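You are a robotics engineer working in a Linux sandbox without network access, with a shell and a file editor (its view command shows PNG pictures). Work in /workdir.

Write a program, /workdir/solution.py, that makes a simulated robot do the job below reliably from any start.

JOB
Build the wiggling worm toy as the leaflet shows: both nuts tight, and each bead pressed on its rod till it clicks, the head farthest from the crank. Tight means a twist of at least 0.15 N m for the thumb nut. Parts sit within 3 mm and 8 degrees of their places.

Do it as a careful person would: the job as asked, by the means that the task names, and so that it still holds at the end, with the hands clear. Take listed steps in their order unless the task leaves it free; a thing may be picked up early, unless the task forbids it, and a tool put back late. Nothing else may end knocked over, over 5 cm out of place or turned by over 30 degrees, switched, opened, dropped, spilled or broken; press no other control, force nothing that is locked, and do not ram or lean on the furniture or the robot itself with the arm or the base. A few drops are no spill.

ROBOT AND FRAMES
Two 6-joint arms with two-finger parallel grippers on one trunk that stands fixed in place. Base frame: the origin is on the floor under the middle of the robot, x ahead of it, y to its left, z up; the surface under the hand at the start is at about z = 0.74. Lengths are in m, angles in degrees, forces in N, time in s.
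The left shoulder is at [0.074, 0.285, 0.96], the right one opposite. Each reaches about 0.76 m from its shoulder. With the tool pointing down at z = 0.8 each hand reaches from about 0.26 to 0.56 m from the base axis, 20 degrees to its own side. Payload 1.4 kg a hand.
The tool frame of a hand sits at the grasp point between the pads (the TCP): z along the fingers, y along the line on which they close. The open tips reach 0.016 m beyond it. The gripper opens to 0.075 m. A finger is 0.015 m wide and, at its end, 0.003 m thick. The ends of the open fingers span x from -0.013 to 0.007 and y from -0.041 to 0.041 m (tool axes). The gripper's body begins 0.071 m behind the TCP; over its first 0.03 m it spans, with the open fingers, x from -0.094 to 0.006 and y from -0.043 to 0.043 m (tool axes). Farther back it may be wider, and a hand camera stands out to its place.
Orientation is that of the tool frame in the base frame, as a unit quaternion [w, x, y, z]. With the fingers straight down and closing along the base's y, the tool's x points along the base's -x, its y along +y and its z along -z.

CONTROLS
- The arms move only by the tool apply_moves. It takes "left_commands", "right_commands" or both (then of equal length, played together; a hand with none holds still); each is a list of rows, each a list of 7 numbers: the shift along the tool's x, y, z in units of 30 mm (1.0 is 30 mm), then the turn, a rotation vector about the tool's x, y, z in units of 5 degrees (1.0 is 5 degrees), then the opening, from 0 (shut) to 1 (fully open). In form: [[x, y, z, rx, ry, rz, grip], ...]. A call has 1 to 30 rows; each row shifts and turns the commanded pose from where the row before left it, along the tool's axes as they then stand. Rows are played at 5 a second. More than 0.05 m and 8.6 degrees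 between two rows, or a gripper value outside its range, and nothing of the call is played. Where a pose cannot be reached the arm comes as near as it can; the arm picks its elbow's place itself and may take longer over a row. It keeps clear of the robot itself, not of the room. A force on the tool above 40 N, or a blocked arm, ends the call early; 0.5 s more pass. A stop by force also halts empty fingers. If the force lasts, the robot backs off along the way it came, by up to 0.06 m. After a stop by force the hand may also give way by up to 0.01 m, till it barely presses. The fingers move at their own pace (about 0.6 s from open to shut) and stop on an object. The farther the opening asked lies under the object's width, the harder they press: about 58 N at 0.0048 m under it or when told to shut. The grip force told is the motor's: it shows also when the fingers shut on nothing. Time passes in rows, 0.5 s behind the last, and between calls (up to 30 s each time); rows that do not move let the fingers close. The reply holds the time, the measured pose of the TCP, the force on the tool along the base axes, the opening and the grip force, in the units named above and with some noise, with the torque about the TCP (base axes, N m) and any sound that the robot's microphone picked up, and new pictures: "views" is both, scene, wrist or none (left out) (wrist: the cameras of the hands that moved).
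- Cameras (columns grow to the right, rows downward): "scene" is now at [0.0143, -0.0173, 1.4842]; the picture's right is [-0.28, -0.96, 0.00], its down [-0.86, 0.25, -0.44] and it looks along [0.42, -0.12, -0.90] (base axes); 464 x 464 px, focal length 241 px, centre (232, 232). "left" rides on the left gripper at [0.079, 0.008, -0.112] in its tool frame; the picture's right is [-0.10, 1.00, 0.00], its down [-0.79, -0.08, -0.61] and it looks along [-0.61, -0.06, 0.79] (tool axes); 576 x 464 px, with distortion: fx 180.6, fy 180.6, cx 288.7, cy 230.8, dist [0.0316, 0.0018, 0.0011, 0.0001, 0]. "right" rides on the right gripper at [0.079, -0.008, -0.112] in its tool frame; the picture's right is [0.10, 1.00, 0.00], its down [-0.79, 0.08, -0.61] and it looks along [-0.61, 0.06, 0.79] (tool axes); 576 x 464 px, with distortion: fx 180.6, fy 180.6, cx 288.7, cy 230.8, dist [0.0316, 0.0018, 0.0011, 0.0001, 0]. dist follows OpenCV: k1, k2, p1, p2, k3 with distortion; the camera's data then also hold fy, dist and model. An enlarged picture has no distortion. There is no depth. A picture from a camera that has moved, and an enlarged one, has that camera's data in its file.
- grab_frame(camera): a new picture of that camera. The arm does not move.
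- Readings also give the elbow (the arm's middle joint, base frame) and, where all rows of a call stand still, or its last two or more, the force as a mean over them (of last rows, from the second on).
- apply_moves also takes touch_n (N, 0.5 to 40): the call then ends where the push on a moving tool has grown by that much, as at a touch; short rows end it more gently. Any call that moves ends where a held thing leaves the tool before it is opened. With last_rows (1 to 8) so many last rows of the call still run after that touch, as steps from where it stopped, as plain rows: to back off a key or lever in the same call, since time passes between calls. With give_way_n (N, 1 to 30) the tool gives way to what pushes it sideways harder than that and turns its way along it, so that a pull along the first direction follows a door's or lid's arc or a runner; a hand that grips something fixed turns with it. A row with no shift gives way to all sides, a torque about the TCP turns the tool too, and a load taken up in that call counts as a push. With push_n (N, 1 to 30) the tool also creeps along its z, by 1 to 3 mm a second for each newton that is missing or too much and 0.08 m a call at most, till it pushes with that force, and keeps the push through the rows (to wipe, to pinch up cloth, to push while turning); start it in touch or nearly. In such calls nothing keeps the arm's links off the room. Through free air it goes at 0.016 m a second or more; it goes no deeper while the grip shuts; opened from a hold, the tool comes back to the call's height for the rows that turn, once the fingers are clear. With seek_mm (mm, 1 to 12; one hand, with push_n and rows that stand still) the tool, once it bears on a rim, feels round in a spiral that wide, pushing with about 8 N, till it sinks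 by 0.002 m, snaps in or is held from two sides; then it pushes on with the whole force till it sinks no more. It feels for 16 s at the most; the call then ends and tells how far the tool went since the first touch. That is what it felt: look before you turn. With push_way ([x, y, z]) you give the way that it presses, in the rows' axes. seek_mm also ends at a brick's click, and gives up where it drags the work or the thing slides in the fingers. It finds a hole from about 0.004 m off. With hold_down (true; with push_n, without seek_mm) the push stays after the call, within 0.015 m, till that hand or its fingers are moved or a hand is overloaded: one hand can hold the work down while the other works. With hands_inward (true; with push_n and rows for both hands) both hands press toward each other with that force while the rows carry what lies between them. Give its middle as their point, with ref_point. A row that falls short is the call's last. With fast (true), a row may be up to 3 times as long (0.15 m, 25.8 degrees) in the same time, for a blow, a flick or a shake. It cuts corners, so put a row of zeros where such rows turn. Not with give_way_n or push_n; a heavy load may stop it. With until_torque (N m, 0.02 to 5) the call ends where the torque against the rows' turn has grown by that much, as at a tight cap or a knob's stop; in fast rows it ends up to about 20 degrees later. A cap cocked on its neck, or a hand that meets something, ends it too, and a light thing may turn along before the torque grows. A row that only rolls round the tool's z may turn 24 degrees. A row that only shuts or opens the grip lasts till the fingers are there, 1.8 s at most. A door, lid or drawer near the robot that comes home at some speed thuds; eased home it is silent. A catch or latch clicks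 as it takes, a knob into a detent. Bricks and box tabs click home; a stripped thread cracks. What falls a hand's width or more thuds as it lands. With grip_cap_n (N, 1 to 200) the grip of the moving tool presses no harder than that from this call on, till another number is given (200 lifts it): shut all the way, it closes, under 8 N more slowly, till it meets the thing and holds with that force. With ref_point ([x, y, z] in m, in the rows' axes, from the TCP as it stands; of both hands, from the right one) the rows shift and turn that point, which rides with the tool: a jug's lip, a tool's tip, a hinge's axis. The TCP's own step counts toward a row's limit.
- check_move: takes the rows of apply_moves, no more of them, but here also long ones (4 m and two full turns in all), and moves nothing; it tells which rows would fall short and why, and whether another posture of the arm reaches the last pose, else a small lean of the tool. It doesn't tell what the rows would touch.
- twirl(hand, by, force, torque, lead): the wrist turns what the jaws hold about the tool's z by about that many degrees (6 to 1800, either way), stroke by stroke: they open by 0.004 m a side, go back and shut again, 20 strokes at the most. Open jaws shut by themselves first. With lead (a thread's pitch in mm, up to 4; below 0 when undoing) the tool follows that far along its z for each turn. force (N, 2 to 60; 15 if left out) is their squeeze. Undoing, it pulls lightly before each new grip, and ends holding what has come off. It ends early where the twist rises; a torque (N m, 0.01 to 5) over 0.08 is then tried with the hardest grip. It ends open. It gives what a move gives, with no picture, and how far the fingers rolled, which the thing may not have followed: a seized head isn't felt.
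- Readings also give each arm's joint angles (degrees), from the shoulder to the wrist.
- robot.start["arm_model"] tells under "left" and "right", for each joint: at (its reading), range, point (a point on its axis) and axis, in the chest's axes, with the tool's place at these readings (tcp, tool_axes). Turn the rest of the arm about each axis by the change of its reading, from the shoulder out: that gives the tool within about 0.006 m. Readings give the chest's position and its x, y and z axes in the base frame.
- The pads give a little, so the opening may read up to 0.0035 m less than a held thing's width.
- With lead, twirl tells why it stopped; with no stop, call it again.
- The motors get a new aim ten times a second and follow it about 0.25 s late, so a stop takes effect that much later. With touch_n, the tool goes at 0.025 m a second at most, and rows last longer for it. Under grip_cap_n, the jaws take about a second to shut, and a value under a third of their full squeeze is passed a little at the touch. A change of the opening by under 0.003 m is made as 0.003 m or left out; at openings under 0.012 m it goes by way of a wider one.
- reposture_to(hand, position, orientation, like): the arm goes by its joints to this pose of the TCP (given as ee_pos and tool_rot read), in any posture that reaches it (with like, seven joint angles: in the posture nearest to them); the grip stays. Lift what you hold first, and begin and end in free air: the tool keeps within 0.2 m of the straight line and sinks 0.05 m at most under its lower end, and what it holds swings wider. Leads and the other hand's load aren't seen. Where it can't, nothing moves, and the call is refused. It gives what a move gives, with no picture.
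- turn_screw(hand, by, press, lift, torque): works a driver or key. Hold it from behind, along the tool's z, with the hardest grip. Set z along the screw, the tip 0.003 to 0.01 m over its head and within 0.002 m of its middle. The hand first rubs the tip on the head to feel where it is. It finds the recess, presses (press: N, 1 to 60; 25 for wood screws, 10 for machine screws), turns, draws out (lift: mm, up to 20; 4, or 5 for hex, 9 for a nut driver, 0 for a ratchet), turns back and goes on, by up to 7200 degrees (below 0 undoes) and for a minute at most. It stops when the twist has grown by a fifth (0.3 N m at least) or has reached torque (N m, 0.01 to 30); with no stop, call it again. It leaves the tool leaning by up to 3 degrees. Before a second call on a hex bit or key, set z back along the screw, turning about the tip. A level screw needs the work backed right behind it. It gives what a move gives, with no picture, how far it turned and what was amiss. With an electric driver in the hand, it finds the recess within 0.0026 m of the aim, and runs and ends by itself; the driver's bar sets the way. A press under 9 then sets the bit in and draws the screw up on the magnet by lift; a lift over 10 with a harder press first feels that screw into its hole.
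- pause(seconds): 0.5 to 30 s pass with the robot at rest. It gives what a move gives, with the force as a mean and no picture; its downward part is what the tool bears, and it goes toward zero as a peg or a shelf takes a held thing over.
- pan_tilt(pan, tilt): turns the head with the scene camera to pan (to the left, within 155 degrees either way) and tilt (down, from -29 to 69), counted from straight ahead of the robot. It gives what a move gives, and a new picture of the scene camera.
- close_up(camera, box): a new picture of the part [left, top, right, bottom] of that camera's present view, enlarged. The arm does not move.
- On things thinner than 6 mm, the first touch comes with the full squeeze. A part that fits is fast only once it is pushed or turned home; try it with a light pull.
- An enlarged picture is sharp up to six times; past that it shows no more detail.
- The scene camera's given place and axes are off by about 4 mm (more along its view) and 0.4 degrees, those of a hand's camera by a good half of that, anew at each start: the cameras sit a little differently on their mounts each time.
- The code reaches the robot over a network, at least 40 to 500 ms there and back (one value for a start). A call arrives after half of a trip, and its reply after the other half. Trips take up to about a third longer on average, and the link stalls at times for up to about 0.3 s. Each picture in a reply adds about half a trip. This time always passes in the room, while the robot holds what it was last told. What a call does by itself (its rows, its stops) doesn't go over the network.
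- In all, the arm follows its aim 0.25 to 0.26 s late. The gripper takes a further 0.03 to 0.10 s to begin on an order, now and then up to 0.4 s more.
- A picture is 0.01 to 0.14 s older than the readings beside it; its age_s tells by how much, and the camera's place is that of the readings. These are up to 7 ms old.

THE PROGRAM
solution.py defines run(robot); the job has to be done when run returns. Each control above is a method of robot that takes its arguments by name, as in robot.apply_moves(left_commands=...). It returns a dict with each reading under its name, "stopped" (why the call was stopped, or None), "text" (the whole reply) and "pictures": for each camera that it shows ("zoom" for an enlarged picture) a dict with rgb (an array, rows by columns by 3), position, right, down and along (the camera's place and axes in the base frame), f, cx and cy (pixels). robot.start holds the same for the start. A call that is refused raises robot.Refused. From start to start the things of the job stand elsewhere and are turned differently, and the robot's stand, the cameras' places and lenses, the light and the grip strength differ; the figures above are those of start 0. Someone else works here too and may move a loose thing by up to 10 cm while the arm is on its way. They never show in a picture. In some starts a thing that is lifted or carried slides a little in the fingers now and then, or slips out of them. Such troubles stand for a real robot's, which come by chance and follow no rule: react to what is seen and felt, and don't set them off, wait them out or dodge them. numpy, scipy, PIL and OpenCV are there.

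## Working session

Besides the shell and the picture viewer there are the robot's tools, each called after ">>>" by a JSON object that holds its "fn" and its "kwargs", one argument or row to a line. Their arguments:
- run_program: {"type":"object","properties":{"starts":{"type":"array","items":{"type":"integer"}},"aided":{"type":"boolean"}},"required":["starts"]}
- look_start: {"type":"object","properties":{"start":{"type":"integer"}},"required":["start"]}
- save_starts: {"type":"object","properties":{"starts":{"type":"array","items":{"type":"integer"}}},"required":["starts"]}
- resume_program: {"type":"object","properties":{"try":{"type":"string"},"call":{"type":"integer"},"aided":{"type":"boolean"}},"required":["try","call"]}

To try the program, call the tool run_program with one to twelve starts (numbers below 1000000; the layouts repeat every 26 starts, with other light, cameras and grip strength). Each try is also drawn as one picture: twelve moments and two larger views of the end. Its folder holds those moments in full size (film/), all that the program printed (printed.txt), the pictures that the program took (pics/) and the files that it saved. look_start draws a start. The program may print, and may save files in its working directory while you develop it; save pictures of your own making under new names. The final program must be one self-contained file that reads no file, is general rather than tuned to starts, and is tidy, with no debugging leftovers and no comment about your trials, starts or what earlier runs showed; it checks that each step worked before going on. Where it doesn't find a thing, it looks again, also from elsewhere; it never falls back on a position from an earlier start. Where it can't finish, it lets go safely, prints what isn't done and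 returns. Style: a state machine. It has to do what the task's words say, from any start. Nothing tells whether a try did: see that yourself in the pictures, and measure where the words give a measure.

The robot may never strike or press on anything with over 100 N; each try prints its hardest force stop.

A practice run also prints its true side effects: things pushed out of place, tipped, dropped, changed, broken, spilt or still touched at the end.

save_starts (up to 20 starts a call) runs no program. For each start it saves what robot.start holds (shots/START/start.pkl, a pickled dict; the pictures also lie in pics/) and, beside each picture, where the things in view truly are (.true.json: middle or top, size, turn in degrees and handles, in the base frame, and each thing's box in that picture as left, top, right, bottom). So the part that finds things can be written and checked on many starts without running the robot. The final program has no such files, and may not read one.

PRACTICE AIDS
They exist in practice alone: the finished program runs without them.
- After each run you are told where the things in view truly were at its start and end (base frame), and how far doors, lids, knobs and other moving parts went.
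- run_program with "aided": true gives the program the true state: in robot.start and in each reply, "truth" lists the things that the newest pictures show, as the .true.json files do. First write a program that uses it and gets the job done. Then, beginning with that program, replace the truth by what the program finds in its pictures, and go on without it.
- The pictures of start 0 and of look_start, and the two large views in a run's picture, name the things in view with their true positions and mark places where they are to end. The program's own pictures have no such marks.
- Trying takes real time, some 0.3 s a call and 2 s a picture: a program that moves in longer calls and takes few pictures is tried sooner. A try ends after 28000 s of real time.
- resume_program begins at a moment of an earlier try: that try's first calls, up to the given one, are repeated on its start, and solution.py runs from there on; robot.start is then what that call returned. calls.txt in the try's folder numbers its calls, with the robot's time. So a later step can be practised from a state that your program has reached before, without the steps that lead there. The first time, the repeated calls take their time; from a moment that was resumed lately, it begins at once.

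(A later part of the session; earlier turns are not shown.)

```bash
cd /workdir; sed -n 1,300p src/arm.py
```

```text
# ---------------------------------------------------------------- an arm
JAWS = 0.075
PAD = mm(0, 0, 9.5)  # middle of the fingertips' pads in the tool's axes
# A finger's edges and the balls that fill it, with y counted from its pad; then the balls of the rest of the hand.
FINGER_BACK = np.array([(6.5, 2.73, 15), (6.5, 7.39, -11), (6.5, 16.23, -32)]) / 1000
FINGER_FACE = np.array([(6.5, 0, 16), (-5, 0.07, 16), (-13, -0.18, 6.6), (-30, 0.87, -11.5)]) / 1000
FINGER_BALLS = np.array([(4.7, 1.3, 14.2, 1.9), (-3.5, 1.3, 14.2, 1.9), (4, 1.8, 7, 2.6), (-3, 1.8, 7, 2.6),
                         (-10, 1.8, 6, 2.6), (3, 2.7, -2, 3.5), (-7, 2.7, -2, 3.5), (-18, 2.7, -3, 3.5),
                         (2, 3.5, -12, 5), (-11, 3.5, -12, 5), (-26, 3.5, -13, 5), (0, 6, -25, 8), (-18, 6, -25, 8),
                         (-38, 5, -24, 8), (-3, 9, -43, 12), (-26, 9, -43, 12), (-52, 6, -37, 12), (-76, 4, -45, 13),
                         (-8, 6, -63, 15), (-42, 6, -63, 15), (-76, 4, -63, 15)]) / 1000
HAND_BALLS = np.array([(x, y, -90, 27) for x in (-16, -44, -72) for y in (-21, 21)]
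                      + [(x, y, -82, 12) for x in (-3, -85) for y in (-34, 34)]
                      + [(-44, 0, -125, 38), (-44, 0, -166, 42), (25, 0, -125, 16), (55, 0, -125, 16),
                         (86, -8, -121, 24), (86, 8, -121, 24)]) / 1000


def finger_outline(width):
    rows = [edge(a, b, n) for line, counts in ((FINGER_BACK, (12, 12)), (FINGER_FACE, (5, 6, 12)))
            for a, b, n in zip(line, line[1:], counts)] + [edge(mm(6.5, 0.5, 16), mm(6.5, 2.1, 16), 4)]
    rows = np.vstack(rows) + np.r_[width / 2 * EY, 0, 0, 0]
    return np.vstack([rows, rows * (1, -1, 1, 1, -1, 1)])


def hand_balls(width):
    finger = FINGER_BALLS + (0, width / 2, 0, 0)
    return np.vstack([finger, finger * (1, -1, 1, 1), HAND_BALLS])


def backed(tool, height):
    """A hand's pose drawn upward along the faces of its pads."""
    way = EZ - tool.R[..., 2:, 1] * tool.R[..., 1]
    return tool.shifted(height * way / (np.linalg.norm(way, axis=-1, keepdims=True) + 1e-9))


def eased(n):
    return 0.5 - 0.5 * np.cos(np.pi * np.arange(1, n + 1) / n)


class Slipped(Exception):
    """The held part has left the fingers."""


class Hindered(Exception):
    """A step can't go on as planned."""


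class Arm:
    """An arm, moved by where its hand truly is. The motors' readings are off by joint offsets, by sag under
    the arm's weight and by play; a Kalman filter learns these from what the hand's camera sees of the mat."""
    LAG = vec(0.15, 0.27, 0.19, 0.16, 0.18, 0.2)  # degrees by which friction makes each joint trail its aim
    PLAY = vec(0.12, 0.1, 0.1, 0.15, 0.15, 0.2)
    PRIOR = np.r_[PLAY, [3.0] * 6, 0.2, 0.2, 1.0, 1.0, 0.008, 0.008, 0.002]
    STIFFNESS = vec(80, 80, 80, 10, 10, 10)
    MASSES = vec(1.47, 0.98, 0.47, 0.4, 0.6)

    def __init__(self, robot, side):
        self.robot, self.side = robot, side
        self.chain, self.camera = Chain(side), Camera(robot, side)
        self.errors, self.doubt = np.zeros(len(self.PRIOR)), np.diag(self.PRIOR ** 2)
        self.read(robot.start)
        self.aim, self.lag, self.strive, self.opening = self.chain.pose(self.q), np.zeros(6), np.zeros(6), JAWS
        self.told_mount = self.mount = self.aim.inv() @ self.camera.first.told
        self.mat, self.fixes, self.fixed_at, self.fingers_seen = None, 0, self.q, 0.0
        self.held, self.in_hand, self.sounds = None, None, ""
        self.rest = Pose(tool_axes(-15 * self.chain.sign, 20), (0.28, -0.36 * self.chain.sign, 1.10))

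    # ---- where the hand is
    def read(self, reply):
        w, x, y, z = reply[self.side + "_tool_rot"]
        self.q = self.chain.solve(Pose(Rotation.from_quat([x, y, z, w]).as_matrix(), reply[self.side + "_ee_pos"]))[0]
        self.force = vec(*reply.get(self.side + "_mean force", reply[self.side + "_wrist_force"]))
        self.moment = vec(*reply[self.side + "_moment"])
        self.width = reply[self.side + "_gripper_width"]
        self.reply = reply

    def error_terms(self, q):
        """How the filter's angle errors add to the joint angles in a posture."""
        points, axes, tool = self.chain.joints(q)
        middles = np.concatenate([(points[..., 1:5, :] + points[..., 2:, :]) / 2, tool @ [mm(-44, 0, -90)]], -2)
        moment = self.MASSES @ ((middles[..., None, :, :] - points[..., None, :]) * np.triu(np.ones((6, 6)))[:, 1:, None])
        torque = 9.81 * (axes[..., 1] * moment[..., 0] - axes[..., 0] * moment[..., 1])
        each = np.broadcast_to(np.eye(6), torque.shape + (6,))
        return np.concatenate([each, each, (each * torque[..., None])[..., 1:5]], -1)

    def true_pose(self, q):
        return self.chain.pose(q + self.error_terms(q) @ self.errors[:-3]).shifted(self.errors[-3:])

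    def angles(self, T):
        """The readings at which the hand truly has a pose."""
        q = true = self.chain.solve(T.shifted(-self.errors[-3:]))[0]
        for _ in range(2):
            q = true - self.error_terms(q) @ self.errors[:-3]
        return q

    def shift_base(self, shift):
        self.errors[6] += self.chain.sign * heading(shift)
        self.errors[-3:] = shift @ (self.chain.base + self.errors[-3:]) - self.chain.base

    @property
    def tool(self):
        return self.true_pose(self.q)

    @property
    def load(self):
        """Pose of the held part."""
        return self.tool @ self.in_hand

    @property
    def is_calibrated(self):
        return self.fixes >= 3 and self.fingers_seen > 0.45

    @property
    def has_lost_load(self):
        return bool(self.held) and self.width < 0.45 * THICKNESS[self.held.kind]

    @property
    def heard_snap(self):
        return "snap" in self.sounds or "click" in self.sounds

    def picture(self, way, focal):
        view = self.camera.view(way, focal)
        self.q = self.chain.solve(view.told @ self.told_mount.inv())[0]
        view.pose = self.mount
        finger = np.vstack([FINGER_BACK, FINGER_FACE, mm(6.5, 0, -60), mm(6.5, 22, -60), mm(-70, 0, -40)])
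        for piece in ((0, 1, 3, 4, 5), (1, 2, 5, 6, 7, 8, 9)):
            for s in (1, -1):
                view.block((finger[list(piece)] + self.width / 2 * EY) * (1, s, 1))
        view.pose = self.tool @ self.mount
        return view

    def zoom(self, point, size):
        """An enlarged picture that shows about size (m) round a point."""
        way = (self.tool @ self.mount).inv() @ point
        return self.picture(way, self.camera.first.h * max(way[2], 0.05) / size)

    def look(self):
        """A wide picture, with which the hand's pose is corrected if it shows enough of the mat."""
        view = self.picture(vec(0, -0.52, 1), 320)
        fade = np.r_[[0.7 * np.exp(-norm(self.q - self.fixed_at) / 20)] * 6, np.ones(len(self.PRIOR) - 6)]
        self.errors, self.fixed_at = self.errors * fade, self.q
        self.doubt = self.doubt * np.outer(fade, fade) + np.diag((1 - fade ** 2) * self.PRIOR ** 2)
        guess = self.tool @ self.mount
        found = fit_grid([view], self.mat, guess, *((0.02, 8.0) if self.fixes < 3 else (0.008, 3.0)))
        view.located = found is not None and (self.fixes < 3 or guess.gap(found[0])[0] < 0.015)
        if view.located:
            pose, info = found
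            points, axes, _ = self.chain.joints(self.q)
            J = np.radians(np.vstack([np.cross(axes, guess.p - points).T, axes.T]))
            H = np.c_[J @ self.error_terms(self.q), np.eye(6, 3)]
            noise = 1.5 * np.linalg.inv(info) + np.diag([0.00008 ** 2] * 3 + [0.0003 ** 2] * 3)
            gain = self.doubt @ H.T @ np.linalg.inv(H @ self.doubt @ H.T + noise)
            before = self.tool  # DEV
            self.errors = self.errors + gain @ np.r_[pose.p - guess.p, rotvec(pose.R @ guess.R.T)]
            guess = self.tool @ self.mount
            if self.fixes < 3:
                self.errors = self.errors + gain @ np.r_[pose.p - guess.p, rotvec(pose.R @ guess.R.T)]
            self.doubt = self.doubt - gain @ H @ self.doubt
            self.fixes += 1
            log("   look", self.side, (self.tool.p - before.p) * 1e3, np.degrees(rotvec(self.tool.R @ before.R.T)), vec(*fit_grid.last))  # DEV
        else:  # DEV
            log("   look", self.side, "no grid", found and guess.gap(found[0]))  # DEV
        view.pose = self.tool @ self.mount
        return view

    def find_fingers(self):
        """Corrects the camera's place on the hand by where it sees the fingertips."""
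        views = []
        for width in (0.022, 0.06):
            self.grip(width)
            views.append(self.picture(vec(0, 0.07, 1), 650))
            views[-1].pose, views[-1].width = self.told_mount, self.width

        def shape(x, view):
            rows = finger_outline(view.width) + np.r_[x, 0, 0, 0]
            return rows, np.ones(len(rows), bool)

        def dark(view):
            on = [(0.0065, s * (view.width / 2 + 0.006), z) for s in (-1, 1) for z in mm(-20, -25, -30)]
            return (view.val < 1.35 * np.median(view.sample(view.project(on), view.val)) + 0.03) & (view.sat < 0.33)

        fit = max((Fit(views, shape, y * EY, [0.01] * 3, mm(4, 3, 2, 1, 0.5, 0.3), dark) for y in mm(-4, 0, 4)),
                  key=lambda f: f.share)
        log("fingers", self.side, fit.x * 1e3, fit.share)  # DEV
        if fit.share > max(self.fingers_seen, 0.45):
            self.mount, self.fingers_seen = self.told_mount.shifted(-fit.x), fit.share

    # ---- what the arm can do
    def strain(self, T):
        """How awkward poses are for the arm: 0 at best, infinite where they are out of reach."""
        q, spare = self.chain.solve(T.shifted(-self.errors[-3:]))
        q = q - self.errors[6:12]
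        margin = np.minimum(q - self.chain.LOW, self.chain.HIGH - q).min(-1)
        cost = 4 / np.maximum(margin, 2) + ((q[..., 4] - 90) / 70) ** 2 + (q[..., 5] / 130) ** 2
        aloft = np.min((T @ HAND_BALLS[:, :3])[..., 2] - HAND_BALLS[:, 3], -1) > TABLE_Z
        return np.where((spare > 0.002) & (margin > 2) & aloft, cost + 0.003 / np.maximum(spare, 0.002), np.inf)

    def clearance(self, room, T, width, load=np.empty((0, 4))):
        """Least gaps between the room and the arm at poses, with balls that it carries (tool axes).
        The robot keeps well off its own trunk, by where it reads the hand to be."""
        q, hand = self.angles(T), hand_balls(width)
        arm = np.concatenate([moved_balls(T, np.vstack([hand, load])), self.chain.forearm(self.chain.solve(T)[0])], 1)
        off_trunk = Room().clearance(moved_balls(self.chain.pose(q), hand), 0.03)
        return np.minimum(room.clearance(arm), np.maximum(off_trunk - 0.01, 0.35 * off_trunk))

    def effort(self, room, T, width, rise):
        """How awkward and how cramped it is to come down to poses from a rise above them."""
        cost, gap = (self.strain(T) + self.strain(backed(T, rise))) / 2, np.full(len(T.p), 0.02)
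        for h in (0, 0.003, rise / 2, rise):
            live = np.isfinite(cost) & (gap > 0.002)
            if live.any():
                gap[live] = np.minimum(gap[live], self.clearance(room, backed(T[live], h), width) + 0.002 * (h == 0))
        return np.where(gap > 0.002, cost + 0.003 / np.maximum(gap, 0.002) - 0.15, np.inf)

    def bulk(self):
        """Balls that fill the arm as it stands."""
        points = self.chain.joints(self.q)[0]
        links = np.vstack([np.linspace(a, b, 8) for a, b in zip(points[1:4], points[2:5])])
        return np.vstack([moved_balls(self.tool, hand_balls(self.width)), np.c_[links, np.full(len(links), 0.045)],
                          self.chain.forearm(self.q)])

    def gaps(self, room, T):
        """Least gaps to the room at poses, with the fingers as they are and with what they hold."""
        load = moved_balls(self.in_hand, self.held.balls()) if self.held else np.empty((0, 4))
        return self.clearance(room, T, self.width, load)

    # ---- moving
    def send(self, aims, **options):
        """Plays one row for each aim. Tells whether all were played."""
        for first in range(0, len(aims), 30):
            rows = []
            for aim in aims[first:first + 30]:
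                step, self.aim = self.aim.inv() @ aim, aim
                rows.append([*map(float, step.p / 0.03), *map(float, np.degrees(rotvec(step.R)) / 5),
                             float(np.clip(self.opening / JAWS, 0, 1))])
            self.read(self.robot.apply_moves(**{self.side + "_commands": rows}, **options))
            self.sounds += str(self.reply.get("heard", ""))
            stopped = self.reply["stopped"] or "out of reach" in self.reply["text"]
            if stopped:
                self.aim, self.lag, self.strive = self.chain.pose(self.q), np.zeros(6), np.zeros(6)
            if self.has_lost_load:
                raise Slipped("the part has slipped from the fingers")
            if stopped:
                return False
        return True

    def follow(self, postures, free=True, wait=1, strive=np.zeros(6), **options):
        """Goes through joint angles, each aimed at so that friction brings the joints to rest on them, and
        by strive beyond. In free air, where the arm comes to rest also tells where the motors' aim is."""
        aims, last, before = [], self.q, self.strive
        for k, q in enumerate(postures):
            self.lag, last = np.clip(self.lag + 1.5 * (q - last), -self.LAG, self.LAG), q
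            self.strive = before + (strive - before) * min((k + 1) / min(len(postures), 4), 1)
            start, aim = aims[-1] if aims else self.aim, self.chain.pose(q + self.lag + self.strive)
            n = int(max(vec(*start.gap(aim)) / (0.048, 8.3))) + 1
            aims += [start.towards(aim, (i + 1) / n) for i in range(n)]
        played = self.send(aims + aims[-1:] * wait, **options)
        if played and free:
            seen = self.chain.pose(self.q + self.lag)
            self.aim = self.aim.towards(seen, min(0.45 + self.aim.gap(seen)[0] / 0.008, 1))
        return played

    def move(self, T, speed=0.06, **options):
        """Goes straight to a pose."""
        start = self.tool
        n = int(max(vec(*start.gap(T)) / (0.2 * speed, 4))) + 1
        return self.follow(self.angles(stacked(start.towards(T, (k + 1) / n) for k in range(n))), **options)

    def settle(self, T, within=0.0009, points=(PAD,), tries=4):
        """Corrects the hand's pose till some points (tool axes) are close to where they belong.
        Tells whether nothing was in the way."""
        before = np.inf
        for k in range(tries + 1):
            miss = np.linalg.norm((self.tool @ points - T @ points) * (1, 1, 0.5), axis=1).max()
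            if miss < within or miss > max(0.003, 0.7 * before) or k == tries:
                return miss < 0.003
            before = miss
            self.move(T)

    def push(self, poses, force, point=PAD, wait=2, **options):
        """Goes through poses, aiming beyond them by as much as the soft joints need to bear down with a
        force at a point (tool axes)."""
        postures = [self.angles(T) for T in poses]
        torque = self.chain.jacobian(postures[-1]).T @ np.r_[-force * EZ, np.cross(poses[-1].R @ point, -force * EZ)]
        return self.follow(postures, False, wait, np.degrees(torque / self.STIFFNESS), **options)

    def raised(self, q, height, part=1.0):
        """A posture with the hand lifted part of the way to a height, and drawn in as far as that needs."""
        low = self.true_pose(q)
        high, inward = low.shifted(part * max(height - low.p[2], 0) * EZ), unit((self.chain.base - low.p) * (1, 1, 0))
        near = stacked(high.shifted(d * inward) for d in np.arange(0, 0.2, 0.005))
        reached = np.isfinite(self.strain(near))
        return self.angles(near[np.argmax(reached)] if reached.any() else low)

    def ways_to(self, T):
        """Chains of postures that lead to a pose, each with the margin that it should keep: first straight or
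        raised ones, then those in which the joints take turns."""
        first, last, lower = self.q, self.angles(T), min(self.tool.p[2], T.p[2])
```

```bash
cd /workdir; tools/l1 029_start79 288 301 "" 200 | tail -22; grep -h "stroke left\b.*(\|stroke right" runs/029_start*/log.txt | cut -c1-80 | head -20
```

```text
289 TIGHTEN ; 300 TW 26 0.069 -0.11 2110.0 -5.042 -1.251 -2.509 1.53 -2.97 11.51 0.18 0.13 0.397 -0.509; 
[173 223]    stroke left (16, -90, 30)
[153 165]    stroke left (28, -90, 30)
[379 520]    stroke right (16, -60, 60)
[155 210]    stroke left (16, -80, 40)
[490 690]    stroke right (16, -40, 80)
[186 238]    stroke left (22, -90, 30)
[374 592]    stroke right (16, -50, 70)
[140 188]    stroke left (16, -90, 30)
[326 519]    stroke right (16, -40, 80)
[225 263]    stroke left (34, -80, 40)
[481 664]    stroke right (22, -50, 70)
[139 178]    stroke left (16, -100, 20)
[321 519]    stroke right (16, -50, 70)
[180 217]    stroke left (22, -90, 30)
[446 637]    stroke right (16, -40, 80)
[249 306]    stroke left (34, -80, 40)
[428 614]    stroke right (22, -40, 80)
```

```bash
cd /workdir
for s in 96 87 79 95 3; do echo == $s; grep -hE " CARD|missed|in the fingers' way|   plan " runs/029_start$s/log.txt | awk -F'[][ ]' '$2<200' | cut -c1-190 | head -32; done
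```

```text
== 96
[31 48]    plan right 9.736 at [100.33  -0.17   2.86] [ 16.  74.  34.  42.  63. -73.] pitch [32.13 18.  ] 
[42 60]    CARD 41.6 0.1 [-0.82  1.35 -0.19] [ 0.1 -0.5  0.1] ([0.66, -0.013, 0.773], 0, -90.0)
[44 62]    CARD 29.5 0.0 [0.39 1.27 3.02] [-0.85 -0.52 -0.44] ([0.66, -0.013, 0.773], 0, -90.0)
[46 64]    CARD 23.8 0.1 [0.53 0.86 0.88] [-0.12 -0.28 -0.45] ([0.66, -0.013, 0.773], 0, -90.0)
[48 65]    CARD 20.7 0.0 [ 0.09  0.94 -0.29] [ 5.16  1.19 -0.69] ([0.659, -0.013, 0.774], 3, -90.0)
[50 66]    CARD 14.8 0.1 [0.49 0.88 0.52] [ 2.    0.66 -0.47] ([0.658, -0.013, 0.774], 6, -90.0)
[52 67]    CARD 11.7 0.1 [2.15 1.29 2.5 ] [-3.56 -1.2  -0.46] ([0.658, -0.013, 0.774], 6, -90.0)
[54 69]    CARD 6.3 29.6 [2.96 1.07 4.71] [-0.22  0.05  0.28] ([0.658, -0.013, 0.774], 7, -90.0)
[54 69] TROUBLE Hindered('the fingers missed the part')
[58 78]    plan right 11.517 at [100.21  -2.89   3.38] [ 16.  73.  38.  40.  63. -73.] pitch [32.13 18.  ] 
[71 93] TROUBLE Hindered("something is in the fingers' way")
[73 99]    plan right 13.084 at [100.09  -0.53   3.15] [ 17.  77.  29.  52.  94. 105.] pitch [ -1.88 -19.99] 
[83 114] TROUBLE Hindered("something is in the fingers' way")
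[85 120]    plan right 13.499 at [100.44  -0.18   2.81] [ 18.  76.  30.  46.  69. -72.] pitch [26.52 18.  ] 
[95 135] TROUBLE Hindered("something is in the fingers' way")
[97 141]    plan right 15.34 at [100.43  -3.29   3.43] [ 16.  72.  39.  40.  63. -73.] pitch [32.13 18.  ] 
[107 153]    CARD 33.5 0.0 [-0.31  0.05  1.61] [-3.1 -0.2  0.5] ([0.658, -0.013, 0.773], 6, -90.0)
[109 154]    CARD 30.4 0.1 [ 0.41 -0.18 -0.88] [0.37 0.36 0.  ] ([0.658, -0.013, 0.773], 6, -90.0)
[111 155]    CARD 24.5 0.0 [-1.15 -0.92 -5.04] [ 2.78  0.46 -0.18] ([0.658, -0.013, 0.773], 6, -90.0)
[113 157]    CARD 18.5 0.6 [-0.11 -0.53 -5.16] [ 2.76  0.65 -0.43] ([0.657, -0.013, 0.774], 8, -90.0)
[115 158]    CARD 15.5 0.4 [ 1.87 -0.22 -4.66] [ 1.8   0.75 -0.45] ([0.658, -0.013, 0.774], 7, -90.0)
[117 159]    CARD 12.8 0.6 [ 2.55 -0.07 -4.13] [ 1.49  0.44 -0.97] ([0.657, -0.013, 0.774], 9, -90.0)
[119 161]    CARD 2.9 18.9 [ 0.73  1.06 -0.72] [ 0.69 -0.09  0.79] ([0.654, -0.013, 0.777], 18, -90.0)
[165 210]    plan right 3.853 at [-145.36   -0.68    9.62] [ 28.  37. 111.   8.  56. -56.] pitch [39.99  0.87] 
[196 243]    plan left 1.365 at [-207.94   64.32   -2.03] [ 44.  30. 128.  -4. 106.  32.] pitch [34.   -0.49] 
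== 87
[54 77]    plan right 7.456 at [100.16  -0.09   2.94] [ 11.  76.  29.  52.  58. -80.] pitch [32.86 14.  ] 
[66 92]    CARD 36.2 0.2 [0.2  0.51 0.01] [ 1.5  0.1 -0.7] ([0.66, -0.063, 0.773], 0, -90.0)
[68 94]    CARD 30.8 0.1 [0.07 0.32 1.71] [-2.27 -0.44  0.1 ] ([0.66, -0.063, 0.773], 0, -90.0)
[70 95]    CARD 24.7 0.0 [0.09 0.22 1.71] [-0.94 -0.06  0.17] ([0.66, -0.063, 0.774], 0, -90.0)
[72 96]    CARD 18.7 0.1 [0.06 0.32 1.72] [-0.7  -0.28  0.  ] ([0.658, -0.063, 0.774], 5, -90.0)
[74 98]    CARD 15.7 0.2 [0.57 0.23 1.91] [ 0.22  0.09 -0.35] ([0.658, -0.063, 0.774], 6, -90.0)
[76 99]    CARD 12.8 0.2 [2.42 0.84 2.1 ] [ 1.43  0.14 -0.43] ([0.658, -0.063, 0.774], 6, -90.0)
[78 101]    CARD 4.1 14.9 [2.81 0.91 4.76] [1.75 0.27 0.32] ([0.656, -0.063, 0.775], 8, -90.0)
[78 101] TROUBLE Hindered('the fingers missed the part')
[82 110]    plan right 10.086 at [99.89 -1.23  3.01] [ 13.  74.  34.  48.  65. -78.] pitch [26.83 16.  ] 
[94 125]    CARD 34.2 0.1 [-1.43 -0.22 -3.69] [4.6 0.8 0. ] ([0.657, -0.063, 0.774], 6, -90.0)
[96 126]    CARD 31.1 0.1 [-1.52 -0.03 -3.41] [-0.69 -0.18 -0.41] ([0.657, -0.063, 0.774], 6, -90.0)
[98 127]    CARD 25.4 0.0 [-0.9  -0.2  -2.66] [ 1.16  0.42 -1.1 ] ([0.657, -0.063, 0.774], 6, -90.0)
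[100 129]    CARD 19.3 0.2 [-0.21 -0.24 -2.37] [ 3.02  0.73 -0.68] ([0.657, -0.063, 0.774], 6, -90.0)
[102 130]    CARD 16.4 0.0 [ 1.77 -0.17  2.63] [-0.94 -0.02 -0.3 ] ([0.658, -0.063, 0.774], 4, -90.0)
[104 131]    CARD 13.3 0.1 [1.7  0.03 2.53] [-4.59 -1.01  0.43] ([0.657, -0.063, 0.774], 7, -90.0)
[106 134]    CARD 2.7 17.0 [0.37 0.76 6.04] [ 0.27 -0.13  1.7 ] ([0.654, -0.063, 0.776], 15, -90.0)
[137 167]    plan right 2.939 at [-145.17   -0.2     9.28] [ 25.  35. 112.  14.  59. -62.] pitch [34.    0.75] 
[170 206]    plan left 1.581 at [-80.37  14.73   7.08] [41. 51. 84. 10. 94.  7.] pitch [34.   -0.69] 
== 79
[31 54]    plan right 4.931 at [100.21  -0.05   3.  ] [ 18.  70.  41.  53.  72. -75.] pitch [21.5 12. ] 
[40 66]    CARD 32.9 0.2 [-0.29 -0.15 -0.81] [-3.4 -0.2  0. ] ([0.61, -0.113, 0.773], 0, -90.0)
[42 68]    CARD 29.7 0.1 [1.29 0.96 0.  ] [-6.64 -1.51  0.61] ([0.61, -0.113, 0.773], 0, -90.0)
[44 69]    CARD 24.1 0.1 [ 0.8   0.88 -3.27] [ 4.89  1.37 -0.36] ([0.61, -0.113, 0.773], 0, -90.0)
[46 71]    CARD 17.8 0.2 [ 1.    0.77 -3.38] [-1.88 -0.24 -0.17] ([0.61, -0.113, 0.773], 0, -90.0)
[48 73]    CARD 15.0 0.1 [ 1.03  0.58 -3.27] [ 2.12  1.15 -0.43] ([0.609, -0.113, 0.774], 1, -90.0)
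[50 74]    CARD 11.9 0.1 [ 0.98  0.77 -3.38] [-4.06 -1.1  -0.15] ([0.609, -0.113, 0.774], 4, -90.0)
[52 76]    CARD 3.5 20.2 [-2.11  1.76 -1.81] [1.82 0.71 0.59] ([0.603, -0.112, 0.776], 7, -90.0)
[104 143]    plan right 1.61 at [-149.35   55.28    9.3 ] [ 36.  33. 114.  20.  72. -52.] pitch [22.    0.73] 
[136 179]    plan right 1.629 at [ -85.29 -117.62    7.24] [ 11.  24. 137. -13.  88.  -8.] pitch [33.99  1.31] 
== 95
[31 51]    plan right 5.454 at [100.13  -0.15   2.9 ] [ 17.  73.  35.  53.  61. -72.] pitch [33.41 10.  ] 
[40 62]    CARD 30.0 0.0 [0.42 0.25 0.19] [-5.  -1.6  0.3] ([0.61, -0.063, 0.773], 0, -90.0)
[42 63]    CARD 30.0 0.0 [0.42 0.25 0.19] [-4.52 -0.98  0.29] ([0.61, -0.063, 0.773], 0, -90.0)
[44 65]    CARD 24.4 0.0 [ 0.73  0.11 -0.34] [0.99 0.33 0.22] ([0.61, -0.063, 0.773], 0, -90.0)
[46 67]    CARD 18.4 0.1 [ 0.21 -0.46 -1.14] [-0.71  0.3   0.26] ([0.61, -0.063, 0.773], 0, -90.0)
[48 68]    CARD 15.2 0.2 [ 0.97  0.1  -0.19] [-5.14 -1.04  0.12] ([0.61, -0.063, 0.773], 0, -90.0)
[50 69]    CARD 12.4 0.1 [ 1.27  0.33 -0.2 ] [ 2.37  0.64 -0.04] ([0.61, -0.063, 0.774], 0, -90.0)
[52 71]    CARD 3.2 11.1 [ 0.17  0.06 -2.56] [0.48 0.19 0.1 ] ([0.607, -0.063, 0.774], 7, -90.0)
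[119 150]    plan right 1.602 at [-147.06   -0.54    9.06] [ 36.  34. 112.  21.  74. -53.] pitch [22.    0.67] 
[151 188]    plan left 1.473 at [-92.67 102.12   7.13] [ 37.  38. 109.   7.  92.   1.] pitch [27.99 -1.13] 
== 3
[31 48]    plan right 4.705 at [100.31  -0.03   2.97] [ 17.  72.  37.  56.  70. -74.] pitch [21.65 10.  ] 
[41 59]    CARD 29.2 0.0 [-0.22  0.54 -1.3 ] [1.1 1.3 0.5] ([0.61, -0.113, 0.773], 0, -90.0)
[43 60]    CARD 23.2 0.0 [-0.63 -0.82 -2.74] [-2.18 -0.61 -0.18] ([0.61, -0.113, 0.773], 0, -90.0)
[45 62]    CARD 20.4 0.1 [-0.82 -0.31 -2.73] [-0.41 -0.24  0.03] ([0.61, -0.113, 0.773], 0, -90.0)
[47 64]    CARD 14.4 0.0 [-0.34 -0.24 -2.13] [ 0.34  0.16 -0.01] ([0.61, -0.113, 0.774], 1, -90.0)
[49 65]    CARD 11.2 0.0 [-0.16 -0.33 -2.11] [1.66 0.57 0.14] ([0.609, -0.113, 0.774], 3, -90.0)
[51 66]    CARD 3.2 22.5 [ 0.93  0.45 -1.38] [5.25 1.08 1.09] ([0.608, -0.113, 0.774], 7, -90.0)
[77 89]    plan right 1.718 at [-145.38   -0.24    9.7 ] [ 30.  32. 116.  25.  74. -61.] pitch [16.    0.61] 
[112 122]    plan right 1.61 at [ -98.42 -189.21    7.01] [ -3.  22. 140. -15.  80. -17.] pitch [33.98  1.69] 
```

```bash
cd /workdir; sed -n 355,452p src/job.py; sed -n 1,150p src/plan.py
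```

```text
    def gape(self):
        """The opening that just clears the chosen part. The card may stand aslant between the fingers."""
        aslant = abs(self.plan.tool.R[:, 1] @ self.part.pose.R[:, 2]) if self.part.kind == "card" else 0
        return self.plan.width + 2 * CARD_HEIGHT * aslant

    def approach(self):
        """Brings the open hand over the part and checks that it still lies there, with nothing new beside it."""
        plan, part, bench = self.plan, self.part, self.bench
        self.use(plan.arm)
        log("   plan", plan.arm.side, plan.cost, "at", bench.toy.inv() @ part.pose.p * 1e3, plan.arm.angles(plan.tool).round(), "pitch", np.degrees(np.arcsin(-plan.tool.R[2, :2])), "" if plan.is_home else (bench.site.inv() @ plan.goal.p * 1e3, round(angle(plan.goal.R[:, 2], EZ))))  # DEV
        above, wide = backed(plan.tool, LIFT), min(self.gape() + 0.026, JAWS)
        roomy = self.arm.clearance(self.room(), stacked([above]), wide)[0] > 0.005
        self.arm.travel(self.room(), above, wide if roomy else self.gape() + 0.012)
        views, before, known = [self.arm.look(), self.arm.zoom(plan.tool @ PAD, ZOOM[part.kind])], part.pose, len(bench.parts)
        if not self.still_lies(views):
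            return State.CHOOSE
        tipped = part.kind in BEADS and pose_by_hole(views[1], part.pose.p)
        bench.update(views[:1], ROUND_KINDS, plan.tool.p, 0.07)
        if len(bench.parts) > known or (tipped and angle(tipped.R[:, 2], before.R[:, 2]) > 8):
            part.pose = tipped or part.pose
            return State.CHOOSE
        moved = Pose(None, part.pose.p - before.p) if part.kind == "card" else part.pose @ before.inv()
        self.plan = plan._replace(tool=moved @ plan.tool)
        return State.TAKE

    def take(self):
        """Grips the part and lifts it."""
        arm, plan, part = self.arm, self.plan, self.part
        arm.opening = self.gape() + 0.012
        arm.settle(backed(plan.tool, 0.02), 0.002, tries=2)
        arm.move(backed(plan.tool, 0.004), 0.04)
        view = arm.look()
        if part.kind in ("card", "bar") and not self.still_lies([view]):
            arm.move(backed(plan.tool, LIFT))
            return State.CHOOSE
        if not arm.settle(plan.tool, 0.001, tries=3):
            arm.move(backed(plan.tool, LIFT))
            raise Hindered("something is in the fingers' way")
        arm.grip(0, 15 if part.kind == "card" else 200)
        log("   gripped", arm.width * 1e3, (arm.tool.p - plan.tool.p) * 1e3, arm.reply[arm.side + "_gripper_force"])  # DEV
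        if abs(arm.width + 0.0007 - plan.width) > 0.001 + 0.1 * plan.width:
            raise Hindered("the fingers missed the part")
        in_hand = arm.tool.inv() @ plan.tool @ plan.in_hand
        arm.held, arm.in_hand = part, Pose(plan.in_hand.R, in_hand.p * (1, 0, 1))
        arm.move(backed(plan.tool, LIFT), 0.04)
        if part.kind == "card":
            arm.grip(0)
        self.measure_load([arm.look()])
        return State.INSERT if plan.is_home else State.SET_DOWN

    def insert(self):
        """Carries the part to its place and feels it in."""
        arm, bench, (kind, place) = self.arm, self.bench, self.todo[0]
        self.tries["insert", kind, place] += 1
        as_held = Grips(stacked([arm.tool]), stacked([arm.in_hand]), self.plan.width, vec(0))
        plan = best_way_home(arm, self.room(), bench, self.part, place, as_held) or self.plan
        fitting = Fitting(arm, lambda: bench.home(kind, place), plan.goal)
        rod = bench.fitted("rod", place) if kind in BEADS else None
        afar = [self.head.zoom(rod.pose.p, 0.2)] if rod else []
        arm.travel(self.room(), fitting.above(STAND_OFF[kind]))
        arm.sounds = ""
        for offset in OFFSETS:
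            views = self.watch_toy()
            self.measure_load(views)
            if rod:
                bench.confirm((afar or views[1:]) + [views[0], arm.zoom(rod.pose @ (0.03 * EZ), 0.09)], rod)
            afar = []
            if fitting.feel_in(offset):
                self.measure_load(self.watch_toy())
                if fitting.is_in(0.003) and np.abs(fitting.misses()[:, :2]).max() < (0.008 if rod else 0.005):
                    return State.RELEASE
            fitting.withdraw()
        raise Hindered("the part doesn't go in")

    def release(self):
        """Lets go of the part and sees whether it sits at its place."""
        self.let_go()
        self.bench.parts.remove(self.part)
        if not self.arrived(*self.todo[0]):
            raise Hindered("the part isn't seen at its place")
        return self.step_done() if self.part.kind in BEADS and self.arm.heard_snap else State.CHOOSE

    def set_down(self):
        """Lays the part where the plan has it. The card and a rod go back into what they stood in."""
        arm, part, there = self.arm, self.part, self.plan.goal
        fitting = Fitting(arm, lambda: (there, SOCKETS.get(part.kind, 0.0)), there)
        arm.travel(self.room(), backed(there @ arm.in_hand.inv(), LIFT))
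        for offset in 2 * OFFSETS[1:]:
            self.measure_load([arm.look()])
            if fitting.feel_in(offset) if part.kind in SOCKETS else fitting.lay():
                self.let_go()
                part.maybe_tipped, part.bad_grips = part.kind in BEADS, part.bad_grips[-2:]
                part.pose.p[2], self.tries["set down"] = there.p[2], 0
                return State.CHOOSE
            fitting.withdraw()
        raise Hindered("the part can't be set down")

    # ---- fastening it


# ---------------------------------------------------------------- choosing a grip
Grips = collections.namedtuple("Grips", "tools in_hand width costs")
Plan = collections.namedtuple("Plan", "arm tool in_hand width goal is_home cost")
ROUND = [turn(EZ, a) for a in range(0, 360, 15)]
LIFT = 0.032
STRADDLE, CRADLE = 0.02, mm(0.75, 0, 25.8)  # opening of fingertips that press on a bead, and its middle in the tool's axes
STAND_OFF = {"card": 0.012, "bar": 0.012, "nut": 0.012, "rod": 0.012, **{kind: 0.022 for kind in BEADS}}


def holds(part):
    """Where a part may be pinched, in its own axes: thickness, and a list of (point, closing line, cost)."""
    up = part.pose.R[2]
    if part.kind == "card":
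        return 0.003, [(vec(0, k * TOOTH, 0.026), s * EX, 0.4 * abs(k)) for k in range(-3, 4) for s in (1, -1)]
    if part.kind == "bar":
        way = EX if abs(up[2]) > abs(up[0]) else EZ
        return 2 * BAR_HALF @ way, [(0.015 * k * EY, s * way, 0.5 * abs(k)) for k in range(-2, 3) for s in (1, -1)]
    if part.kind == "nut":
        return 0.025, [(0 * EZ, R[:, 0], 0.0) for R in ROUND[1::2]]
    if part.kind == "rod" and abs(up[2]) > 0.9:
        return 2 * ROD_R, [(0.025 * np.sign(up[2]) * EZ, R[:, 0], 0.0) for R in ROUND]
    if part.kind == "rod":
        return 2 * ROD_R, [(z * EZ, s * unit(np.cross(up, EZ)), 0.0) for z in mm(20, -20) for s in (1, -1)]
    ways = [(part.pose.R.T @ R @ turn(EY, lean)[:, 0], abs(lean) / 15) for R in ROUND for lean in (0, 10, -10, 20, -20)]
    return 2 * BEAD_R, [(0 * EZ, way, cost + abs(way[2])) for way, cost in ways if abs(way[2]) < 0.65]


def grips(bench, part):
    """All poses of a hand that take a part; the fingertips stay just off the mat."""
    width, places = holds(part)
    pitches = np.arange(-32, 70, 6)
    pitched = stacked(Pose(turn(EY, -pitch)) @ Pose(None, -PAD) for pitch in pitches)
    leans = {"card": range(-20, 21, 2), "bar": (0, 6, -6)}.get(part.kind, (0,))
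    slant = angle(part.pose.R[:, 0], EZ) - 90 if part.kind == "card" else 0
    level, gripped, costs = [], [], []
    for (point, way, cost), lean in itertools.product(places, leans):
        pose = part.pose @ Pose().turned(turn(EY, lean - slant), mm(0, 0, 5))
        y = pose.R @ way
        if abs(y[2]) < 0.6:
            z = unit(y[2] * y - EZ)
            level.append(Pose(np.c_[np.cross(y, z), y, z], pose @ point))
            gripped.append(pose)
            costs.append(cost + abs(lean) / 5 + max(abs(lean) - CARD_PLAY, 0) / 2)
    i, k = np.indices((len(level), len(pitches))).reshape(2, -1)
    tools = stacked(level)[i] @ pitched[k]
    tips = tools @ [(x, s * (width / 2 + 0.005), z) for x, _, z in FINGER_FACE for s in (1, -1)]
    rise = np.max(bench.floor_under(tips, -0.003) - tips[..., 2] + 0.0015, 1, initial=0)
    tools, keep = tools.shifted(np.outer(rise, EZ)), rise < 0.0065
    costs = np.array(costs)[i] + ((pitches[k] - 22) / 35) ** 2
    for R in part.bad_grips:
        costs += 2 * np.exp(-4 * np.sum((tools.R - R) ** 2, (1, 2)))
    return Grips(tools[keep], (tools.inv() @ stacked(gripped)[i])[keep], width, costs[keep])


def easiest(arm, room, tools, costs, width, rise, to_beat=np.inf):
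    """Cost and index of the easiest of many poses of a hand, each of which has a cost of its own."""
    bounds, best = costs + (arm.strain(tools) + arm.strain(backed(tools, rise))) / 2, (to_beat, None)
    order = np.argsort(bounds)
    for first in range(0, len(order), 300):
        some = order[first:first + 300]
        if bounds[some[0]] >= best[0]:
            break
        totals = costs[some] + arm.effort(room, tools[some], width, rise)
        if totals.min() < best[0]:
            best = totals.min(), some[np.argmin(totals)]
    return best


def best_way_home(arm, room, bench, part, place, options, to_beat=np.inf):
    """The easiest pair of a grip and a pose in which a part is right at its place, or None."""
    home, entry = bench.home(part.kind, place)
    spins = ROUND[:1] if part.kind in ("card", "bar") else ROUND
    if part.kind in ("nut", "rod", "bar") and part.pose.R[2, 2] < 0.6:
        spins = spins + [R @ DOWN for R in spins]
    goals = home @ stacked(map(Pose, spins))
    i, k = np.nonzero(np.isfinite(options.costs[:, None] + np.zeros(len(spins))))
    tools = goals[k] @ options.in_hand.inv()[i]
    costs = options.costs[i] + (tools.R[:, 2, 1] / 0.25) ** 2 + 10 * np.maximum(tools.R[:, 2, 2] + 0.45, 0)
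    cost, n = easiest(arm, room, tools, costs, options.width + 0.003, entry + STAND_OFF[part.kind], to_beat)
    if n is None:
        return None
    return Plan(arm, options.tools[i[n]], options.in_hand[i[n]], options.width, goals[k[n]], True, cost)


def arm_grips(arm, room, bench, part, options):
    """The grips with what they cost an arm, which has to get to them and to see the part before it takes it."""
    costs = options.costs + arm.effort(room, options.tools, options.width + 0.012, LIFT)
    live = np.isfinite(costs)
    eyes = backed(options.tools[live], LIFT) @ arm.mount.p
    costs[live] += 4 * bench.hidden_share(part.pose @ BULK[part.kind][0], eyes, part)
    return options._replace(costs=costs)


def best_plan(arms, bench, part, place, *gone):
    """The easiest way to take a part and bring it to its place, or None."""
    room, options, best = bench.room(part, *gone), grips(bench, part), None
    for arm in arms:
        to_beat = best.cost if best else np.inf
        taking = arm_grips(arm, room, bench, part, options)
        best = best_way_home(arm, room, bench, part, place, taking, to_beat) or best
    return best


def pinch(point, yaw, pitch, pad=PAD):
    """Pose of a hand whose pads are at a point."""
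    return Pose(tool_axes(yaw, pitch), point) @ Pose(None, -pad)


class Stroke(collections.namedtuple("Stroke", "arm pitch low high")):
    """The yaws between which an arm can turn something about the vertical."""

    def pose(self, point, yaw):
        return pinch(point, yaw, self.pitch)

    def sweep(self, point, start, end, **options):
        yaws = np.linspace(start, end, int(abs(end - start) / 8.1) + 2)[1:]
        return self.arm.follow(self.arm.angles(self.pose(point, yaws)), **options)


def best_stroke(arms, room, point, width, span):
    """How to turn something at a point about the vertical, by a span (degrees) at a time if there is room."""
    yaws, best = np.arange(-270, 271, 10), (np.inf, None)
    for arm, pitch in itertools.product(arms, range(4, 65, 6)):
        efforts = arm.effort(room, pinch(point, yaws, pitch), width, LIFT)
        for n in range(2, int(span / 10) + 3):
            worst = np.lib.stride_tricks.sliding_window_view(efforts, n + 1).max(1)
            cost, i = worst.min() + ((pitch - 22) / 35) ** 2 + max(span - 10 * n, 0) / 15, np.argmin(worst)
            if cost < best[0]:
                best = cost, Stroke(arm, pitch, yaws[i], yaws[i + n])
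    return best[1]


def best_pose(arms, room, tools, costs, width, rise):
    """The arm and the pose, out of many with their costs, that is easiest to get to; or two Nones."""
    best = (np.inf, None, None)
    for arm in arms:
        swings = np.linalg.norm(tools.R - arm.tool.R, axis=(1, 2))
        way = 3 * np.linalg.norm(tools.p - arm.tool.p, axis=1) + 0.4 * swings
        cost, n = easiest(arm, room, tools, costs + way, width, rise, best[0])
        best = best if n is None else (cost, arm, tools[n])
    return best[1:]


def all_round(point, best_pitch, pad=PAD):
    """Poses of a hand from all sides of a point, and costs for their being steeper or flatter than is best."""
    yaws, pitches = combinations(range(0, 360, 15), range(-14, 65, 6))
    return pinch(point, yaws, pitches, pad), ((pitches - best_pitch) / 25) ** 2
```

```bash
cd /workdir; cat tools/t_plan.py; sed -n '/^def bench_at/,/^def survey/p' tools/v.py; cat src/kit.py
```

```text
from v import *
# plans for all parts of all layouts, from the benches of earlier runs
done=set(); A=fake_arms()
for run in sorted(glob.glob('/workdir/runs/02[578]_start*'),reverse=True):
    run=os.path.basename(run); L=int(run[9:])%26
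    if L in done or not glob.glob(f'/workdir/runs/{run}/dbg/*survey*'): continue
    V,e=views(run,'survey'); b=Bench(e['toy']); lib.log=lambda *a:0; b.update(V,NAMES)
    for f in sorted(glob.glob(f'/workdir/runs/{run}/dbg/00[0-6]*_s[we][ea]*.pkl')):
        if b.missing(): b.update(views(run,os.path.basename(f)[:-4])[0],b.missing())
    done.add(L); out=[]
    for kind,place in STEPS:
        for p in b.loose(kind): p.maybe_tipped=False
        P={p:best_plan(A,b,p,place) for p in b.loose(kind) if b.is_ready(p)}; tag=''
        if not any(P.values()) and kind in ROUND_KINDS: P={p:best_rest(A,b,p,place) for p in b.loose(kind)}; tag='R'
        if any(P.values()):
            p,pl=min((x for x in P.items() if x[1]),key=lambda x:x[1].cost); b.parts.remove(p)
            if tag or pl.cost>4: out.append(f'{kind[:2]}{place}{tag}:{pl.cost:.0f}')
        else:
            out.append(f'{kind[:2]}{place}:NONE{[tuple((b.site.inv()@p.pose.p*1e3).round()) for p in b.loose(kind)]}'); b.parts=[p for p in b.parts if p not in b.loose(kind)[:1]]
        new=Part(kind,b.home(kind,place)[0],place); b.parts.append(new)
        if kind in BEADS and best_pose(A,b.room(new),*presses(new.pose.p),STRADDLE,0.02)[0] is None: out.append('NOPRESS')
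        if kind=='nut' and best_stroke(A,b.room(new),new.pose.p+.003*EZ,.036,120) is None: out.append('NOSTROKE')
    print(L,' '.join(out),end=' | ',flush=True)
print(sorted(set(range(26))-done))
def bench_at(run,n):
    c=[int(os.path.basename(f)[:-4]) for f in glob.glob(f'/workdir/runs/{run}/ck/*.pkl')]
    return ck(run,max(k for k in c if k<=n)).bench


# ---------------------------------------------------------------- the kit
# The toy's axes: origin on the mat under the camshaft's middle, x from the card's slots to the back,
# y away from the crank, z up.
def mm(*a):
    return np.array(a, float) / 1000


def mirrored(lo, hi):
    return [(lo, hi), (vec(lo[0], -hi[1], lo[2]), vec(hi[0], -lo[1], hi[2]))]


BASE = (mm(-45, -162, 0), mm(40, 162, 14))
POSTS = mirrored(mm(-24, 134, 14), mm(24, 158, 73.8))
SLOTS = mirrored(mm(-39, 110, 14), mm(-25, 133, 35.7))
ROD_Y = list(mm(*range(105, -106, -30)))
SHAFT_Z, CAM_R, CAM_HALF, CAM_THROW = 0.044, 0.016, 0.007, 0.006
CAMSHAFT = [(mm(-20, -112, 32), mm(20, 112, 54)), (mm(-12, -112, 24), mm(12, 112, 64))]
CRANK = (mm(-24, -192, 20), mm(24, -158, 72))
RACK = (mm(-107, 203, 0), mm(77, 283, 22))
RACK_HOLES = [mm(x, y, 0) for x in (-90, -40, 10, 60) for y in (219, 267)]
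HOLDER = (mm(91, -70, 0), mm(109, 70, 14))
MAT = (mm(-195.4, -332.4, -30), mm(290, 307.6, 0))
TABLE = (mm(-225, -620, -60), mm(450, 600, -9))
LEAFLET = (Pose(turn(EY, 30), mm(129, -12.4, 0)), mm(0, -211, -30), mm(50, 211, 310))
TRUNK = [(mm(-150, -440, 813), mm(167, 440, 852))] + mirrored(mm(0, 245, 850), mm(115, 355, 1000))  # base frame
STUDS = mirrored(mm(-3, 143, 74), mm(3, 149, 107))
STUD_Y, STUD_TOP = (0.146, -0.146), 0.107
BAR_HALF = mm(16, 160, 9)
BAR_TOP = 0.092
CARD_START, CARD_HOME = mm(100, 0, 3), mm(-32, 0, 14)
CARD_HEIGHT, TOOTH = 0.043, 0.0252
CARD_PLAY = 14  # degrees by which the card can lean in its holder
NUT_R, NUT_HALF, LEAD = 0.013, 0.0065, 0.001
ROD_R, ROD_HALF = 0.004, 0.0425
BEAD_R, BEAD_FLAT, BEAD_SEAT = 0.014, 0.0125, 0.004
BEAD_RESTS = (0, 80, 116)  # tilts at which a bead lies still
BEADS = ("grey", "blue", "head")
ROUND_KINDS = ("nut",) + BEADS
STEPS = ([("card", 0), ("bar", 0), ("nut", 0), ("nut", 1)] + [("rod", i) for i in range(7, -1, -1)]
         + [("grey", i) for i in (1, 3, 5, 7)] + [("blue", i) for i in (2, 4, 6)] + [("head", 0)])
THICKNESS = {"card": 0.003, "bar": 0.018, "nut": 0.025, "rod": 2 * ROD_R, **{kind: 2 * BEAD_R for kind in BEADS}}
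FRAME_BOXES = [BASE] + POSTS + SLOTS
TOY_BOXES = FRAME_BOXES + CAMSHAFT + [CRANK]


def cam_middles(phase):
    a = np.radians(phase + 60 * np.arange(8))
    return np.c_[CAM_THROW * np.sin(a), ROD_Y, SHAFT_Z + CAM_THROW * np.cos(a)]


def hue_test(low, high, sat, val=0.1):
    return lambda v: ((v.hue - low) % 360 < high - low) & (v.sat > sat) & (v.val > val)


COLOURS = {
    "cam": hue_test(12, 32, 0.68, 0.15),
    "nut": hue_test(-20, 11, 0.38),
    "bar": hue_test(5, 36, 0.3, 0.08),
    "rod": hue_test(18, 52, 0.2, 0.2),
    "card": hue_test(90, 138, 0.38),
    "blue": hue_test(190, 235, 0.42),
    "head": hue_test(36, 64, 0.6, 0.2),
    "grey": lambda v: (v.sat < 0.34) & (v.val > 0.12) & ~v.mat_mask(),
}


class Prism:
    """Outline of an anticlockwise polygon drawn out along z, with round holes (x, y, radius)."""

    def __init__(self, corners, half, step, holes=(), frame=Pose()):
        self.frame, self.half = frame, half
        self.corners = np.c_[np.array(corners), np.zeros(len(corners))]
        self.normals = np.cross(np.roll(self.corners, -1, 0) - self.corners, EZ)
        rows, tags = [], []
        for i, (a, b) in enumerate(zip(self.corners, np.roll(self.corners, -1, 0))):
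            for face in (-1, 0, 1):
                up = half * EZ
                rows.append(edge(a + face * up, b + face * up, step) if face else edge(a - up, a + up, step))
                tags += [(i, face)] * len(rows[-1])
        for x, y, r in holes:
            for face in (-1, 1):
                rows.append(ring(vec(x, y, face * half), EZ, r, 16))
                tags += [(-1, face)] * 16
        self.rows = placed(frame, np.vstack(rows))
        self.side, self.face = np.array(tags).T

    def __call__(self, eye):
        eye = self.frame.inv() @ eye
        shown = np.sum((eye - self.corners) * self.normals, 1) > 0
        rim = (self.face * eye[2] > self.half) | (shown[self.side] & (self.side >= 0))
        return self.rows, np.where(self.face == 0, shown[self.side] != shown[self.side - 1], rim)


def rod_outline(eye):
    ends = [ring(s * (ROD_HALF - 0.00065) * EZ, EZ, ROD_R - 0.0001, 16) for s in (-1, 1)]
    rows = np.vstack([flanks(-0.041 * EZ, 0.041 * EZ, ROD_R, eye, 30)] + ends)
    outer = (rows[:, :2] @ eye[:2]) * (eye[2] - rows[:, 2]) * rows[:, 2] < 0
    return rows, outer | (np.arange(len(rows)) < 60)


def bead_outline(eye):
    rows = ball_outline(np.zeros(3), BEAD_R, eye)
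    return rows, np.ones(len(rows), bool)


def frame_outline(eye):
    rows = [box_edges(*box, (10, 50 if box is BASE else 6, 5)) for box in FRAME_BOXES]
    rows += [flanks(vec(0, y, 0.076), vec(0, y, STUD_TOP), 0.003, eye, 8) for y in STUD_Y]
    return np.vstack(rows), np.ones(sum(map(len, rows)), bool)


OUTLINES = {
    "card": Prism([(-0.126, 0.004), (-0.122, 0), (0.122, 0), (0.126, 0.004)]
                  + [(0.126 - k * TOOTH / 2, 0.028 if k % 2 else CARD_HEIGHT) for k in range(21)],
                  0.0015, 0.005, frame=Pose(np.c_[EY, EZ, EX])),
    "bar": Prism([BAR_HALF[:2] * s for s in ((1, 1), (-1, 1), (-1, -1), (1, -1))], BAR_HALF[2], 0.004,
                 [(0, y, 0.00405) for y in ROD_Y] + [(0, y, 0.0032) for y in STUD_Y]),
    "nut": Prism(ring(np.zeros(3), EZ, NUT_R, 12)[:, :2], NUT_HALF, 0.003, [(0, 0, 0.0032)]),
    "rod": rod_outline, "grey": bead_outline, "blue": bead_outline, "head": bead_outline, "frame": frame_outline,
}

# By what share along its axes a part may look larger or smaller than it is.
SWELL = {"nut": vec(0.007, 0.007, 0.014), "rod": vec(0.03, 0.03, 0), **{kind: vec(0.012, 0.012, 0.012) for kind in BEADS}}
SCREENS = {"bar": (-BAR_HALF, BAR_HALF), "card": (mm(-1.5, -126, 0), mm(1.5, 126, 40))}
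# Each part as a rounded box: middle, half sizes, radius.
BULK = {
    "card": (mm(0, 0, 21.5), mm(0, 124.5, 20), 0.0015), "bar": (mm(0, 0, 0), BAR_HALF - 0.003, 0.003),
    "nut": (mm(0, 0, 0), mm(6, 6, 0), 0.0065), "rod": (mm(0, 0, 0), mm(0, 0, 38.5), ROD_R),
    **{kind: (mm(0, 0, 0), mm(0, 0, 0), BEAD_R) for kind in BEADS},
}


class Part:
    """A part, where it was last seen, and the place on the toy that it has been fitted to."""

    def __init__(self, kind, pose, place=None):
        self.kind, self.pose, self.place = kind, pose, place
        self.maybe_tipped, self.bad_grips = kind in BEADS, []

    def balls(self):
        """Balls (x, y, z, radius) that stand for the part, in its own axes."""
        middle, half, radius = BULK[self.kind]
        steps = [np.linspace(-h, h, 2 + int(h / 0.006)) if h else [0.0] for h in half]
        points = np.stack(np.meshgrid(*steps), -1).reshape(-1, 3) + middle
        return np.c_[points, np.full(len(points), radius)]


def moved_balls(pose, balls):
    middles = pose @ balls[:, :3]
    return np.concatenate([middles, np.broadcast_to(balls[:, 3:], middles[..., :1].shape)], -1)


class Room:
    """What a hand must keep clear of, by a margin: boxes (pose, low corner, high corner) and parts."""

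    def __init__(self, boxes=(), parts=(), margin=0.0):
        self.margin = margin
        boxes = [(Pose(), *box) for box in TRUNK] + list(boxes)
        self.solids = [(pose.R, pose @ ((lo + hi) / 2), (hi - lo) / 2, 0.0) for pose, lo, hi in boxes]
        self.solids += [(part.pose.R, part.pose @ BULK[part.kind][0], *BULK[part.kind][1:]) for part in parts]

    def clearance(self, balls, enough=0.02):
        """For each set of balls its least gap to the room."""
        def gaps(points, R, middle, half, radius):
            d = np.abs(R.T @ points.reshape(-1, 3).T - (middle @ R)[:, None]) - half[:, None]
            outside = np.sqrt(np.sum(np.maximum(d, 0) ** 2, 0))
            return (outside + np.minimum(d.max(0), 0) - radius).reshape(points.shape[:-1])

        points, radii = balls[..., :3], balls[..., 3] + self.margin
        least = np.full(len(balls), enough)
        low, high = points.min(0, initial=9), points.max(0, initial=-9)
        middles, spreads = (low + high) / 2, np.linalg.norm(high - low, axis=1) / 2 + radii.max(0, initial=0)
        for solid in self.solids:
            near = gaps(middles, *solid) < spreads + enough
            if near.any():
                least = np.minimum(least, (gaps(points[:, near], *solid) - radii[:, near]).min(1))
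        return least
```

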